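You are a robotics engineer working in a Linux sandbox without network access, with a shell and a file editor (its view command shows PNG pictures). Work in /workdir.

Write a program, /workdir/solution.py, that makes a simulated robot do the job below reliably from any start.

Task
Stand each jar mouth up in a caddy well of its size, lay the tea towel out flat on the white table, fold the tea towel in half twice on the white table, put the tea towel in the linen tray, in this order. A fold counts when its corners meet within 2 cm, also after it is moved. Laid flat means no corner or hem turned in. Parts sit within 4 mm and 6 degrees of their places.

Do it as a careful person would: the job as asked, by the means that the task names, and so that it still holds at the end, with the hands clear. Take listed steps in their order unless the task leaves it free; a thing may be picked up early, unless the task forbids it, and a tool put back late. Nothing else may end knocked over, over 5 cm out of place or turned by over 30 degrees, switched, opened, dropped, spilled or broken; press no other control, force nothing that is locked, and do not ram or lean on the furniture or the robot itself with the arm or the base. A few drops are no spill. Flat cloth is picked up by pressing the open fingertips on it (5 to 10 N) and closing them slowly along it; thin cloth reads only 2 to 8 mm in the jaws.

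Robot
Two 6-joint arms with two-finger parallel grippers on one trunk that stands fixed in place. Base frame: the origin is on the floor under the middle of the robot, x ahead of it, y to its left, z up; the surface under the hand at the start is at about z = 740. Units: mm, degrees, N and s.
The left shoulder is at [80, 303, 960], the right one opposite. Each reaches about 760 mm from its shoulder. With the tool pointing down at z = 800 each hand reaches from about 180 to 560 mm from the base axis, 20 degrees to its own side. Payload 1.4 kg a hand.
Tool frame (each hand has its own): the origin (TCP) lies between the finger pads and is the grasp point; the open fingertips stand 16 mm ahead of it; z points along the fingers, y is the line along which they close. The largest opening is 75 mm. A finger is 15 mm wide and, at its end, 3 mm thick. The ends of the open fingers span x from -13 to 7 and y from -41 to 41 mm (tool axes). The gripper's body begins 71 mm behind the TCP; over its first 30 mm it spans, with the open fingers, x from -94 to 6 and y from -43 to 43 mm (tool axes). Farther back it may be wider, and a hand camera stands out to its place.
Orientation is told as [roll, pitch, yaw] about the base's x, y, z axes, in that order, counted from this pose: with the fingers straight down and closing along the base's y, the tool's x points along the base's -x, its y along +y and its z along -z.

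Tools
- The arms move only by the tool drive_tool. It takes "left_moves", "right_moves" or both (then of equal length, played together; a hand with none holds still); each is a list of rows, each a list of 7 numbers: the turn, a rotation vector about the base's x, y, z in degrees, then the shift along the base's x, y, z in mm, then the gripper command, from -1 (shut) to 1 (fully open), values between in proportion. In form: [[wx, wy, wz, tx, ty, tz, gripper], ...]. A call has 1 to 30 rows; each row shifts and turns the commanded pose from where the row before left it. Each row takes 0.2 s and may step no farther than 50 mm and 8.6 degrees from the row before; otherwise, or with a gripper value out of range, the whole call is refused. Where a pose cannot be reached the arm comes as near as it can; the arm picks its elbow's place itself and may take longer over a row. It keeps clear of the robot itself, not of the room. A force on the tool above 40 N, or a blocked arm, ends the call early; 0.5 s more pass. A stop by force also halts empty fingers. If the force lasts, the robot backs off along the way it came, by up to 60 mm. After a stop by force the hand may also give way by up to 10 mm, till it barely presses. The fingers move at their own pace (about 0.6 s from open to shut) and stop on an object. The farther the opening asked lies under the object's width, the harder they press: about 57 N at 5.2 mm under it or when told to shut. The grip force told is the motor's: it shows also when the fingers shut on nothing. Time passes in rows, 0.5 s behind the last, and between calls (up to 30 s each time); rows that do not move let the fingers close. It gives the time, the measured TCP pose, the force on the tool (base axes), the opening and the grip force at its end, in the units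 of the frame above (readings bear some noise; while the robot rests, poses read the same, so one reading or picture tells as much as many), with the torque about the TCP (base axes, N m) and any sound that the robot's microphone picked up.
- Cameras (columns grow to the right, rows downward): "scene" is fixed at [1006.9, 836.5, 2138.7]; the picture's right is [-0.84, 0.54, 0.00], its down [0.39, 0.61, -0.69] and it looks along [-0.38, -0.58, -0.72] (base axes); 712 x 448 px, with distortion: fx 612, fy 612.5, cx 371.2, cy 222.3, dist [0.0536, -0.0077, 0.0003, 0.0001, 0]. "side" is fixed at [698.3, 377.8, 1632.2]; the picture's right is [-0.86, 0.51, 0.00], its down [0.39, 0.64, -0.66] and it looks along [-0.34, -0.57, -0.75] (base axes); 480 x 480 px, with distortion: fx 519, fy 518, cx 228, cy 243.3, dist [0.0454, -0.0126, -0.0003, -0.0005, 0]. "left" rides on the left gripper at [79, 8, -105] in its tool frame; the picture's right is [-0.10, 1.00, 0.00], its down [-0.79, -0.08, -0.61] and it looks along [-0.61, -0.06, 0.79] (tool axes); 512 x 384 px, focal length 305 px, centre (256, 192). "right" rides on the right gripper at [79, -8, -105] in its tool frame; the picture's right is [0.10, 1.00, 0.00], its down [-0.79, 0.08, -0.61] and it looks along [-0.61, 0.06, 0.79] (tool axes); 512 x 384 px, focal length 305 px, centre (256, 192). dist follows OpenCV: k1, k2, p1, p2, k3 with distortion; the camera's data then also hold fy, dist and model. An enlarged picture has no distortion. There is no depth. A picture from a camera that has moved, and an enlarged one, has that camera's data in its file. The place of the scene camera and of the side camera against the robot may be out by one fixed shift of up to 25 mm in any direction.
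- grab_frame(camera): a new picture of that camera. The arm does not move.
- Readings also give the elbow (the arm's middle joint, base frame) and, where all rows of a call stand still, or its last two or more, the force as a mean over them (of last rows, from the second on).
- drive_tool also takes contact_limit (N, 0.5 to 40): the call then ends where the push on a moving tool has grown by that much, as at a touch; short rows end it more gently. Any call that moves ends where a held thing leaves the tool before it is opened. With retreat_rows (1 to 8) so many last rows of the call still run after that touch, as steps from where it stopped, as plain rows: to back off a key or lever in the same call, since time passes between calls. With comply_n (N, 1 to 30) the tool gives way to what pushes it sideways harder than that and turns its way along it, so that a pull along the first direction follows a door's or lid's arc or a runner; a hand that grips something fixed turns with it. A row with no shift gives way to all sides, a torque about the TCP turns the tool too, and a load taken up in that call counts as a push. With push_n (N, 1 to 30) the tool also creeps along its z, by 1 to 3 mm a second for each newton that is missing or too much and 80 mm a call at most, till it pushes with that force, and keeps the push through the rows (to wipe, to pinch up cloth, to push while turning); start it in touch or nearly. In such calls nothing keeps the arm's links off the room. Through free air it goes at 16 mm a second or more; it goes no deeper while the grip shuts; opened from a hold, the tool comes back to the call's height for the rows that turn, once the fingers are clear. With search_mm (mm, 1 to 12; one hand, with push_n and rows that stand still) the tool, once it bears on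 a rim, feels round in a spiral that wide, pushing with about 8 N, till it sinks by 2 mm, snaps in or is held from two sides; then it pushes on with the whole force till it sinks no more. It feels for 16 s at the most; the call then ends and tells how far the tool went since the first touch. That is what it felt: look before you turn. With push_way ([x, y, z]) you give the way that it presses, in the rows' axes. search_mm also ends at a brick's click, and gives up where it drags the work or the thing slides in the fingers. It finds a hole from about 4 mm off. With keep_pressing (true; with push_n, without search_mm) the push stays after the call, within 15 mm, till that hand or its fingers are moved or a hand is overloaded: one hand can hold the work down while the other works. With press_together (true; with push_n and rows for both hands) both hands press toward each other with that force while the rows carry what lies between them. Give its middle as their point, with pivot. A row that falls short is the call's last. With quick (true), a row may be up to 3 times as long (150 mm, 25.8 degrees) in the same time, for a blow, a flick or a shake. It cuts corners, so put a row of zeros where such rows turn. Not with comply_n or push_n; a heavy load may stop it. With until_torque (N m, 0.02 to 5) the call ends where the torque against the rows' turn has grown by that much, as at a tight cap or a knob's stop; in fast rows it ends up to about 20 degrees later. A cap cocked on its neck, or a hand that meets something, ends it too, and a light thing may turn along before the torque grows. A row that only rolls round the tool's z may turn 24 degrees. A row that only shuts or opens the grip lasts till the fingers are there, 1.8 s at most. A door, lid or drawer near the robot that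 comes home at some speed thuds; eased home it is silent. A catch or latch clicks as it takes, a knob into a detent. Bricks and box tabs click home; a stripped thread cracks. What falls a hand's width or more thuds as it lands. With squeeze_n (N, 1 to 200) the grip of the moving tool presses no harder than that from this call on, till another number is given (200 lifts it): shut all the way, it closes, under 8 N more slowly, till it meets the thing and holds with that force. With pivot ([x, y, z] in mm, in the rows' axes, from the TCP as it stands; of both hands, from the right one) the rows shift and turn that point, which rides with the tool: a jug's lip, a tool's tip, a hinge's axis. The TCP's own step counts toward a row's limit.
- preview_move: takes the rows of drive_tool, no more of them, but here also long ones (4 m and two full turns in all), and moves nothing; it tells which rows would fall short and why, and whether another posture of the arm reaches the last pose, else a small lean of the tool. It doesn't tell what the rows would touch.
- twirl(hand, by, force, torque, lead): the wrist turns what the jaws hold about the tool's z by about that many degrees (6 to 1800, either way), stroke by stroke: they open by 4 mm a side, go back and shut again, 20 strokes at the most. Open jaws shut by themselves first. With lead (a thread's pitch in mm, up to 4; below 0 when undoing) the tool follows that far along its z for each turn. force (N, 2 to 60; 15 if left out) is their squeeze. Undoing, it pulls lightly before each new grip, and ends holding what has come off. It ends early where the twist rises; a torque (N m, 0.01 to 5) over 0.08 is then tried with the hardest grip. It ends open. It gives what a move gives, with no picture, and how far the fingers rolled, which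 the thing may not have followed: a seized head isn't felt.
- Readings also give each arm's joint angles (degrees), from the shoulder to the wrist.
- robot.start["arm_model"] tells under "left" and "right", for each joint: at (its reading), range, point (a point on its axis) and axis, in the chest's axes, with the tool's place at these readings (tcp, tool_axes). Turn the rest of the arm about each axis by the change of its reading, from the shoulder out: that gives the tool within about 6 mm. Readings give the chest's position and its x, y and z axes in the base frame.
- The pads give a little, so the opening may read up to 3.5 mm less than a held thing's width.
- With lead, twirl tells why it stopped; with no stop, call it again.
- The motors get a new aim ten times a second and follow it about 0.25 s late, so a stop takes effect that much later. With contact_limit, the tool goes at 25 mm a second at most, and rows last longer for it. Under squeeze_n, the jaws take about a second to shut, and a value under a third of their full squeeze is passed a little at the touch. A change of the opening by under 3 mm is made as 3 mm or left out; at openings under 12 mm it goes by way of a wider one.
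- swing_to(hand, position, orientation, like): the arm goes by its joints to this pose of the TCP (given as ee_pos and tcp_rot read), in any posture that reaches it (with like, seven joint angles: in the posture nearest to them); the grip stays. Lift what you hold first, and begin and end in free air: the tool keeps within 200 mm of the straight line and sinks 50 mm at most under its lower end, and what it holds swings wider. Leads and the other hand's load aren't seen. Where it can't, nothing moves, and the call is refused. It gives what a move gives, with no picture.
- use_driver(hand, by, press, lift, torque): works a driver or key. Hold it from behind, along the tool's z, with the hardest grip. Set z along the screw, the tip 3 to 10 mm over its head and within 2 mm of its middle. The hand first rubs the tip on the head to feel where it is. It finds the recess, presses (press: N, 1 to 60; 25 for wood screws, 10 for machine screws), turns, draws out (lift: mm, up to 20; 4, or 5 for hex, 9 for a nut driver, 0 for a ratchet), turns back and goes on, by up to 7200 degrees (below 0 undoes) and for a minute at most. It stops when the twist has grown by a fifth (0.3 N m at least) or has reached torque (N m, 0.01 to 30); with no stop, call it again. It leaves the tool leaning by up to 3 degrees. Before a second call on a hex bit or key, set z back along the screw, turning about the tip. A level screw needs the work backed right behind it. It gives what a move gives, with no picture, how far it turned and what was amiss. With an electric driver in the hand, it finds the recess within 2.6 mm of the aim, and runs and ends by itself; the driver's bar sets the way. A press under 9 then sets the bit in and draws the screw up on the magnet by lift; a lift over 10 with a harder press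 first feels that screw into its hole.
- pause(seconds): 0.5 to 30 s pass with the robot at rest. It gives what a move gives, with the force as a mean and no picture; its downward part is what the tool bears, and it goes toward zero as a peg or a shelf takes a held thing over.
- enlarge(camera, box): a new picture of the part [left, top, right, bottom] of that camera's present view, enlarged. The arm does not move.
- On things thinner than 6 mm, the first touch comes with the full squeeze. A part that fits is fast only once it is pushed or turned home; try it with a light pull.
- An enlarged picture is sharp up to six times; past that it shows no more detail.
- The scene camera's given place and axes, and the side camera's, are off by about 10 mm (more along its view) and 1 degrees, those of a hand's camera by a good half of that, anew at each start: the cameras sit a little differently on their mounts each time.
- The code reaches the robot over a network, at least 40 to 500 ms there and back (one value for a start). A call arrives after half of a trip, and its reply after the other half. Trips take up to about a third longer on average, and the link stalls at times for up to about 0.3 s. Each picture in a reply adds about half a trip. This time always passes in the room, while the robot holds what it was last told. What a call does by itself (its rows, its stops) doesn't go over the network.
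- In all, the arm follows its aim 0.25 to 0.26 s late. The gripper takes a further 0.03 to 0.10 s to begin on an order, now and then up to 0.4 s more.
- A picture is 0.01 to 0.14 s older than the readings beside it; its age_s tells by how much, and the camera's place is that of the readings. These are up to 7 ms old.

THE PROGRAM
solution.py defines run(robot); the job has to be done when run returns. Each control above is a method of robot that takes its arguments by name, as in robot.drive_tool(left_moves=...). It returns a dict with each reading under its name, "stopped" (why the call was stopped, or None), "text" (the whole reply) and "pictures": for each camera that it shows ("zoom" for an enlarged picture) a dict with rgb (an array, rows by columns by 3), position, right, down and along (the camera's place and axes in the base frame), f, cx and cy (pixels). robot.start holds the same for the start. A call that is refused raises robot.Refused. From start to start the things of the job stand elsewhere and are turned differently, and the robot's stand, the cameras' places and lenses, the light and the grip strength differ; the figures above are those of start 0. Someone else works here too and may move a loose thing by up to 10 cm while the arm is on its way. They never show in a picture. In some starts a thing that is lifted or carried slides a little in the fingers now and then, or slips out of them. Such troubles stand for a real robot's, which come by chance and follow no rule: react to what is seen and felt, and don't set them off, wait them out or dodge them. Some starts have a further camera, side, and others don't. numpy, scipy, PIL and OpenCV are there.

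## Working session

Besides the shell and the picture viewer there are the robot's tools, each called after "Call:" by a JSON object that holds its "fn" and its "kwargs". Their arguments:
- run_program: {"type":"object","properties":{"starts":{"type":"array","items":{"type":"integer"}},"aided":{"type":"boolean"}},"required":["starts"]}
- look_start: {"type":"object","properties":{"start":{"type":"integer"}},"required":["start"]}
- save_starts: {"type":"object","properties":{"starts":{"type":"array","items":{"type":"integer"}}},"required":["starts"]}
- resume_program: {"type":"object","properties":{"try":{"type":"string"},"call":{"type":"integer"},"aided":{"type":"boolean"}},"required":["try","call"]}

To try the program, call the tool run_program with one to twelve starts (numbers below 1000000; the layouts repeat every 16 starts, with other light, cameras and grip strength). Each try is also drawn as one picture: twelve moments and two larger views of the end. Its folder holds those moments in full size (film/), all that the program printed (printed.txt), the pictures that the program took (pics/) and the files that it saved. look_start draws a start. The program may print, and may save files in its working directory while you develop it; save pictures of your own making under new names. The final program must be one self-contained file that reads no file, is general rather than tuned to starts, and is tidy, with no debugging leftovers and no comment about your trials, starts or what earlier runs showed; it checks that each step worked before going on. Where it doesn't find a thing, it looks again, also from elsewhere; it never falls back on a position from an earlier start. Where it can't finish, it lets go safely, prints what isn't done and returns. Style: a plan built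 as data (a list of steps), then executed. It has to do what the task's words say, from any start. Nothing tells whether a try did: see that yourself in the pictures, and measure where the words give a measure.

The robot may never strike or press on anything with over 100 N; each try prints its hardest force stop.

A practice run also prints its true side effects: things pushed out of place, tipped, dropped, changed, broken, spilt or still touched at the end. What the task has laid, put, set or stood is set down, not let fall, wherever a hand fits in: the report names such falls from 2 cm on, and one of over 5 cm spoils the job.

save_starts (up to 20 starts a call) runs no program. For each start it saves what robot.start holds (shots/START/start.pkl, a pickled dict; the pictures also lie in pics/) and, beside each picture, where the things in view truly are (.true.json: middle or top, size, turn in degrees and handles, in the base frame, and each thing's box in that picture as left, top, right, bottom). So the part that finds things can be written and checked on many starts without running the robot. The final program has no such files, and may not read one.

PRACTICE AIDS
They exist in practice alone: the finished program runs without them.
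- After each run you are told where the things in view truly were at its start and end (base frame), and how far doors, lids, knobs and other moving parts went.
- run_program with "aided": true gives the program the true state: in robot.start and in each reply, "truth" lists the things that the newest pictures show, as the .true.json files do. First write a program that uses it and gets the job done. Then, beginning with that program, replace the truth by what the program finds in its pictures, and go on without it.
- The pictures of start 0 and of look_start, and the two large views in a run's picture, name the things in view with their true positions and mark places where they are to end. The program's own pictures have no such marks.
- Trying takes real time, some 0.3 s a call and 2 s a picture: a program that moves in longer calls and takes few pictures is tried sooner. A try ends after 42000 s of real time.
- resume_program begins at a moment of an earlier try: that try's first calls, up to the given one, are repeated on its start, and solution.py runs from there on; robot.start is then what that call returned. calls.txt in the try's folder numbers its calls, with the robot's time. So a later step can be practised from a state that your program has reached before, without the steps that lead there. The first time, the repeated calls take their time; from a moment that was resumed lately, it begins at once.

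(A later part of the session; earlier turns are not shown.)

View /workdir/runs/076_start34/film1.png

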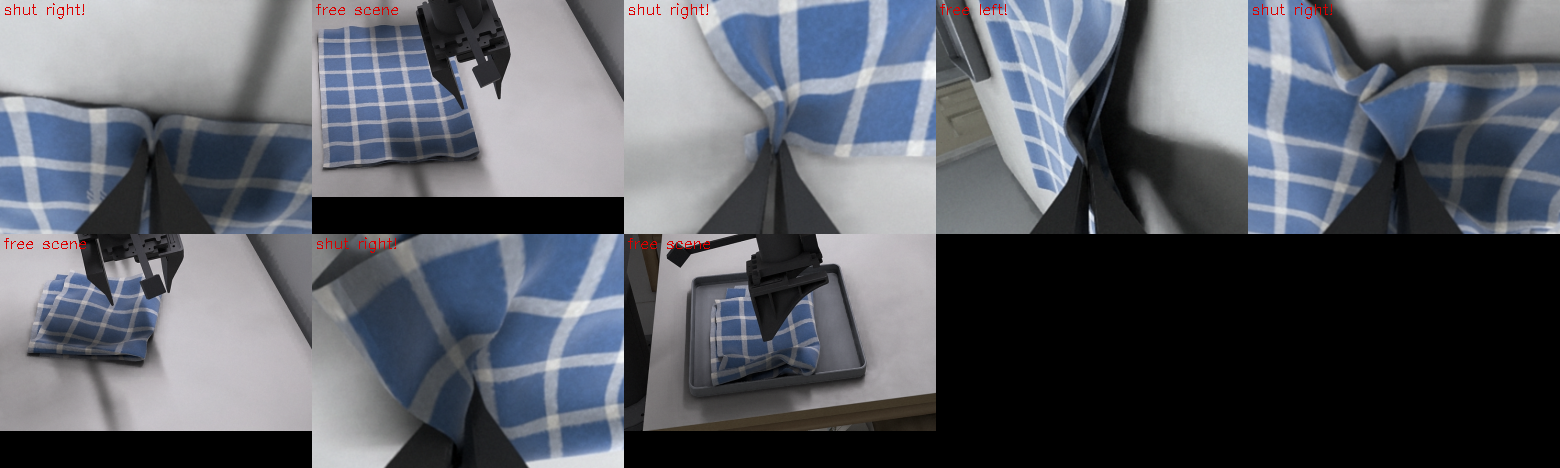

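```bash
cd /workdir; wc -l src/*; ls dev | head -150
```

```text
   106 src/00_head.py
   196 src/10_arm.py
   144 src/20_rig.py
   144 src/30_view.py
   250 src/35_calib.py
   148 src/40_find.py
   145 src/42_jars_see.py
    99 src/43_close.py
    81 src/45_room.py
   160 src/50_station.py
   178 src/55_survey.py
   119 src/60_jar_plan.py
   252 src/62_jar_move.py
   264 src/70_towel_see.py
   369 src/72_towel_haul.py
   405 src/74_towel_steps.py
    41 src/80_plan.py
  3101 total
__pycache__
c.sh
ed.py
fake.py
harness.py
hauls.py
jr.py
kin.py
kit3.py
kit3_hook.txt
kit6.py
lg.py
mont.py
o.sh
old
pick.py
pics.py
pnp.pkl
r.sh
r2.sh
replay.py
rows.py
s.sh
seg.py
seq.py
smoke.sh
sol.py
sum.py
t1.py
t10.py
t11.py
t12.py
t13.py
t14.py
t15.py
t16.py
t17.py
t18.py
t19.py
t2.py
t20.py
t21.py
t22.py
t23.py
t24.py
t25.py
t26.py
t27.py
t28.py
t29.py
t3.py
t30.py
t31.py
t32.py
t33.py
t34.py
t35.py
t36.py
t37.py
t38.py
t39.py
t3b.py
t4.py
t40.py
t41.py
t42.py
t43.py
t44.py
t45.py
t46.py
t47.py
t48.py
t49.py
t5.py
t50.py
t51.py
t52.py
t53.py
t54.py
t55.py
t56.py
t57.py
t58.py
t59.py
t6.py
t60.py
t61.py
t62.py
t63.py
t64.py
t65.py
t66.py
t67.py
t68.py
t7.py
t8.py
t9.py
truth.py
tw.py
vis0.py
x_calib.py
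x_full.py
x_jars.py
x_r.py
x_r1.py
x_r2.py
x_r3.py
x_smoke.py
x_smoke2.py
x_towel.py
xbot.py
```

```bash
cd /workdir; cat src/70_towel_see.py
```

```text
# -------------------------------------------------------------------------------- seeing the towel

TOWEL_LENGTH, TOWEL_WIDTH, CLOTH_Z = 388.0, 310.0, TABLE_Z + 2
TOWEL_AREA = TOWEL_LENGTH * TOWEL_WIDTH
OUTLINE_STEP = 4.0
CHECK, STRIPE = 39.3, 8.6


def blue_cells(grid, view, shown):
    """Those of the cells shown that are clearly bluer than the white table, with the stripes between them."""
    shade = np.log(grid.map(view, blur(view.rgb, 0.8), CLOTH_Z) + 12)
    tint = shade[..., 2] - shade[..., 0]
    tint -= np.clip(np.percentile(np.append(tint[shown], 0), 25), -0.25, 0.08)
    level = np.clip(0.45 * np.median(np.append(tint[shown & (tint > 0.2)], 1)), 0.14, 0.22)
    blue = cv2.morphologyEx(np.uint8(shown & (tint > level)), cv2.MORPH_OPEN, disc(1))
    return cv2.morphologyEx(blue, cv2.MORPH_CLOSE, disc(7))


def shaded_cells(grid, eye, box, top):
    """The cells of the table that a box covers or hides from an eye."""
    corners = at_height(box.corners, top)
    shadow = eye + (corners - eye) * (eye[2] - TABLE_Z) / max(eye[2] - top, 20)
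    hull = cv2.convexHull(grid.to_cells(np.vstack([corners, shadow])).astype(np.int32))
    return cv2.fillConvexPoly(np.zeros(grid.points.shape[:2], np.uint8), hull, 1) > 0


def thread_directions(colours):
    """The direction of the towel's check in each cell, as a complex number of four times its angle."""
    down, right = np.gradient(blur(np.log(colours[..., 0] + 20), 1.0))
    slope = right + 1j * down
    return slope ** 4 / (abs(slope) ** 3 + 1e-9)


def cloth_and_bare(room, grid, view):
    """The cells in which a view shows the towel, and those in which it shows that the towel is not."""
    shown = grid.shown(view, CLOTH_Z) & ~shaded_cells(grid, view.position, room.caddy, SAFE_HEIGHT)
    blue = blue_cells(grid, view, shown & (room.table.outside(grid.points) < -5))
    return blue, cv2.erode(np.uint8(shown), disc(3)) & (1 - blue)


def side_lengths(corners):
    return norm(np.roll(corners, -1, axis=0) - corners)


def evenly_spaced(ring):
    ring = np.vstack([ring, ring[0]])
    way = np.concatenate([[0], np.cumsum(norm(np.diff(ring, axis=0)))])
    return resample(ring, way, np.arange(0, way[-1] + 1e-6, OUTLINE_STEP))


def with_pale_border(outline, views):
    """The outline of the blue, widened as far as the stripes that cross it go on."""
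    def smooth(values, length):
        return gaussian_filter1d(values, length / OUTLINE_STEP, axis=0, mode="wrap")

    outline, offsets = smooth(outline, 3), np.arange(-5.0, 14)
    normals = left_of(unit(np.roll(outline, 3, axis=0) - np.roll(outline, -3, axis=0)))
    points = at_height(outline[:, None] + offsets[:, None] * normals[:, None], CLOTH_Z)
    echo = np.zeros(points.shape[:2])
    for view in views:
        red = sample(np.where(view.unhidden(), np.log(view.rgb[..., 0] + np.float32(20)), np.nan), view.project(points))
        stripes = red - smooth(red, 10)
        echo += np.where(np.isfinite(stripes).all(axis=1, keepdims=True), stripes * stripes[:, :1], 0)
    echo = smooth(echo, 14)
    border = np.minimum.accumulate(echo > 0.3 * echo[:, :1], axis=1).sum(axis=1) + offsets[0] - 1
    return evenly_spaced(outline + median_filter(np.maximum(border, 0), 21, mode="wrap")[:, None] * normals)


@dataclass
class Hem:
    """A straight stretch of the outline; `flaw` tells by how much it is unlike a whole side of the towel."""
    start: np.ndarray
    end: np.ndarray
    alignment: float
    flaw: float


@dataclass
class Patch:
    """The part of the uppermost cloth round a spot, which counts from a corner along its two hems.

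    The check ends in a pale stripe at those hems that face the way `pale`, and in blue at the others.
    """
    corner: np.ndarray
    hems: np.ndarray
    pale: np.ndarray
    spot: tuple = (26, 26)

    def check(self, own):
        """How blue the cloth is at places that count from the corner."""
        is_stripe = -own * np.sign(self.hems @ self.pale) % CHECK < STRIPE
        return blur(np.where(is_stripe, 0.3, 1).prod(axis=-1) * (own > 0).all(axis=-1), 1.2)

    def tint(self, view, own):
        """How blue a view shows such places, and whether it shows them."""
        pixels = view.project(self.corner + own @ self.hems)
        shade = np.log(sample(blur(view.rgb, 0.6), pixels, 0) + 12)
        return shade[..., 2] - shade[..., 0], sample(view.unhidden(), pixels, 0) > 0.9

    def locate(self, view, reach=15):
        """How well a view shows the check near there (1 at best), and by how much it lies off."""
        steps, inner = np.arange(-48.0 - reach, 49 + reach), np.s_[reach:-reach, reach:-reach]
        own = np.stack(np.meshgrid(steps, steps), axis=-1) + self.spot
        check, (tint, shown) = self.check(own), self.tint(view, own[inner])
        if (shown * check[inner]).sum() < 500:
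            return 0.0, np.zeros(3)
        match = np.nan_to_num(cv2.matchTemplate(check, tint, cv2.TM_CCOEFF_NORMED, mask=np.float32(shown)), posinf=0)
        return match.max(), (reach - np.array(np.unravel_index(match.argmax(), match.shape))[::-1]) @ self.hems

    def tuck(self, views):
        """How much is missing at the corner, along its diagonal."""
        own, evidence = np.stack(np.meshgrid(*[np.arange(-12, 48)] * 2), axis=-1), []
        check = self.check(own)
        for view in views:
            match, shift = self.locate(view)
            tint, shown = replace(self, corner=self.corner + shift).tint(view, own)
            if match > 0.6 and shown.all():
                table, blue = np.median(tint[check < 0.01]), np.median(tint[check > 0.99])
                surplus = check * ((tint - table) / (blue - table) - check / 2)
                evidence.append(np.bincount(own.sum(axis=-1).clip(min=0).ravel(), surplus.ravel()).cumsum())
        return np.sum(evidence, axis=0).argmin() / np.sqrt(2) if evidence else np.nan


@dataclass
class Oblong:
    """The flat or folded towel, with the way to its `front` and that to the corner of its two pale hems."""
    corners: np.ndarray
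    front: np.ndarray
    pale: np.ndarray

    @property
    def frame(self):
        """Its middle, its axes with x along those sides that point most to the front, and its half size."""
        middle, sides = self.corners.mean(axis=0), np.roll(self.corners, -1, axis=0) - self.corners
        axes = turn_about(2, bearing(max(unit(sides - np.roll(sides, 2, axis=0)), key=lambda way: way @ self.front)))
        return middle, axes, abs((self.corners - middle) @ axes).mean(axis=0)[:2]

    def moved(self, goal, goal_axes):
        middle, axes, _ = self.frame
        turn = axes @ goal_axes.T
        return Oblong(goal + (self.corners - middle) @ turn, self.front @ turn, self.pale @ turn)


class Towel:
    """The towel's outline on the table, anticlockwise: where some view shows it and none shows bare table."""

    def __init__(self, room, views):
        self.room, self.views, self.grid = room, views, Grid(room.table.middle, 560, 2)
        grid = self.grid
        cloth, bare = np.max([cloth_and_bare(room, grid, view) for view in views], axis=0)
        blue = cv2.morphologyEx(cv2.morphologyEx(cloth & (1 - bare), cv2.MORPH_OPEN, disc(1)), cv2.MORPH_CLOSE, disc(7))
        contours, _ = cv2.findContours(blue, cv2.RETR_EXTERNAL, cv2.CHAIN_APPROX_NONE)
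        contour = max(contours, key=cv2.contourArea, default=np.zeros((1, 1, 2), np.int32))[::-1, 0]
        self.share_seen = cv2.dilate(bare, disc(5))[contour[:, 1], contour[:, 0]].mean()
        self.outline = with_pale_border(evenly_spaced(at_height(grid.to_room(contour), TABLE_Z)), views)
        self.area = cv2.contourArea(np.float32(self.outline[:, :2]))
        self.mask = cv2.fillPoly(0 * blue, [np.rint(grid.to_cells(self.outline)).astype(np.int32)], 1)
        self.points = at_height(grid.points[self.mask > 0], TABLE_Z)
        self.middle, self.footprint = self.points.mean(axis=0), grid.points[::7, ::7][self.mask[::7, ::7] > 0]

    def depth(self, points):
        """How far points lie inside the outline."""
        inside = cv2.distanceTransform(self.mask, cv2.DIST_L2, 5)
        return self.grid.cell * sample(inside, self.grid.to_cells(points), 0)

    def has_moved(self, view):
        """Whether a view shows bare table where the towel was, or, if that lay flat, cloth beside it."""
        cloth, bare = cloth_and_bare(self.room, self.grid, view)
        beside = 1 - cv2.dilate(self.mask, disc(14 if self.raggedness < 15 and self.area > 0.4 * TOWEL_AREA else 60))
        return (bare & cv2.erode(self.mask, disc(11)) | cloth & beside & cv2.dilate(self.mask, disc(40))).sum() > 300

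    @property
    def sides(self):
        """The lengths of the sides, in two pairs of a short and a long one."""
        return np.sort(side_lengths(self.corners).reshape(2, 2))

    @property
    def raggedness(self):
        """How far the outline strays from the four-sided figure that fits it."""
        sides = np.linspace(self.corners, np.roll(self.corners, -1, axis=0), 80).reshape(-1, 1, 3)
        distances = norm(sides - self.outline)
        return max(distances.min(axis=0).max(), distances.min(axis=1).max())

    def corner_patches(self, pale, z=CLOTH_Z):
        sides = np.roll(self.corners, -1, axis=0) - self.corners
        ways = unit(sides - np.roll(sides, 2, axis=0))
        return [Patch(at_height(corner, z), np.array([ways[i], -ways[i - 1]]), pale) for i, corner in enumerate(self.corners)]

    def pale_way(self):
        """The way from the flat towel's middle to the corner at which its two pale hems meet."""
        return max(unit(self.corners - self.middle), key=lambda pale: sum(
            patch.locate(view)[0] for patch in self.corner_patches(pale) for view in self.views))

    @cached_property
    def tucks(self):
        return np.array([patch.tuck(self.views) for patch in self.corner_patches(self.pale_way())])

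    def tips(self):
        """The points of the outline that stand out most, the farthest first."""
        tips = []
        for point in self.outline[np.argsort(-norm(self.outline - self.middle))]:
            if all(norm(point - tip) > 110 for tip in tips):
                tips.append(point)
        return tips

    def hems(self):
        """The straight stretches of the outline, with how well each runs along the check."""
        count, spans = len(self.outline), np.arange(int(1.4 * TOWEL_LENGTH / OUTLINE_STEP))
        ahead = self.outline[(np.arange(count)[:, None] + spans) % count] - self.outline[:, None]
        bulge = np.tril(abs(left_of(unit(ahead)) @ np.swapaxes(ahead, 1, 2))).max(axis=2)
        merit = (norm(ahead) - 3 * bulge) * (bulge < 3 + 0.04 * norm(ahead))
        threads, hems = self.grid.merge(self.views, CLOTH_Z, thread_directions)[self.mask > 0], []
        while merit.max() > 110:
            first, span = np.unravel_index(merit.argmax(), merit.shape)
            start, along, length = self.outline[first], unit(ahead[first, span]), norm(ahead[first, span])
            offset = (np.arange(count)[:, None] - first) % count
            merit[(offset < span - 3) | (offset + spans > count + 3)] = 0
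            x, y = (self.points - start) @ along, (self.points - start) @ left_of(along)
            band = threads[(x > 0) & (x < length) & (y > bulge[first, span] + 5) & (y < 70)]
            alignment = (band.sum() * np.exp(-4j * bearing(along))).real / (abs(band).sum() + 1e-9)
            overhang = np.ptp(np.append(x[y < 60], [0, length])) - length
            shortfall = min(abs(length + 8 - side) for side in (TOWEL_WIDTH, TOWEL_LENGTH))
            hems.append(Hem(start, start + length * along, alignment, overhang + shortfall))
        return hems

    @cached_property
    def corners(self):
        """The corners, anticlockwise, of the four-sided figure that fits the outline."""
        corners = at_height(cv2.boxPoints(cv2.minAreaRect(np.float32(self.outline[:, :2]))), TABLE_Z)
        for _ in range(3):
            normals = left_of(unit(np.roll(corners, -1, axis=0) - corners))
            nearest = abs(self.outline @ normals.T - (corners * normals).sum(axis=1)).argmin(axis=1)
            if np.bincount(nearest, minlength=4).min() < 5:
                break
            lines = np.array([cv2.fitLine(np.float32(self.outline[nearest == side, :2]), cv2.DIST_HUBER, 0, 0.01, 0.01)
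                              for side in range(4)])[..., 0]
            lines = np.cross(at_height(lines[:, 2:], 1.0), at_height(lines, 0.0))
            crossings = np.cross(np.roll(lines, 1, axis=0), lines)
            if abs(crossings[:, 2]).min() < 0.7:
                break
            corners = at_height(crossings / crossings[:, 2:], TABLE_Z)
        return corners


def see_towel(station, near=None):
    """Looks for the towel around some points, and all over the table if it is not wholly there."""
    room, views = station.room, []
    for attempt in range(4):
        points = table_points(room.table, 45)
        if near is not None:
            points = points[norm(points[:, None, :2] - near[:, :2]).min(axis=1) < 70]
        views += station.overlook(station.arms, points)
        if attempt == 1:
            station.park(showing=points)
        if attempt < 2:
            views += station.watch(surroundings(points, 40))
        towel = Towel(room, views)
        near = towel.footprint if towel.area > 0.1 * TOWEL_AREA else None
        if near is not None and towel.share_seen > 0.98 - 0.15 * attempt:
            room.towel = near
            return towel
    raise Trouble("the tea towel is not in sight")
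```

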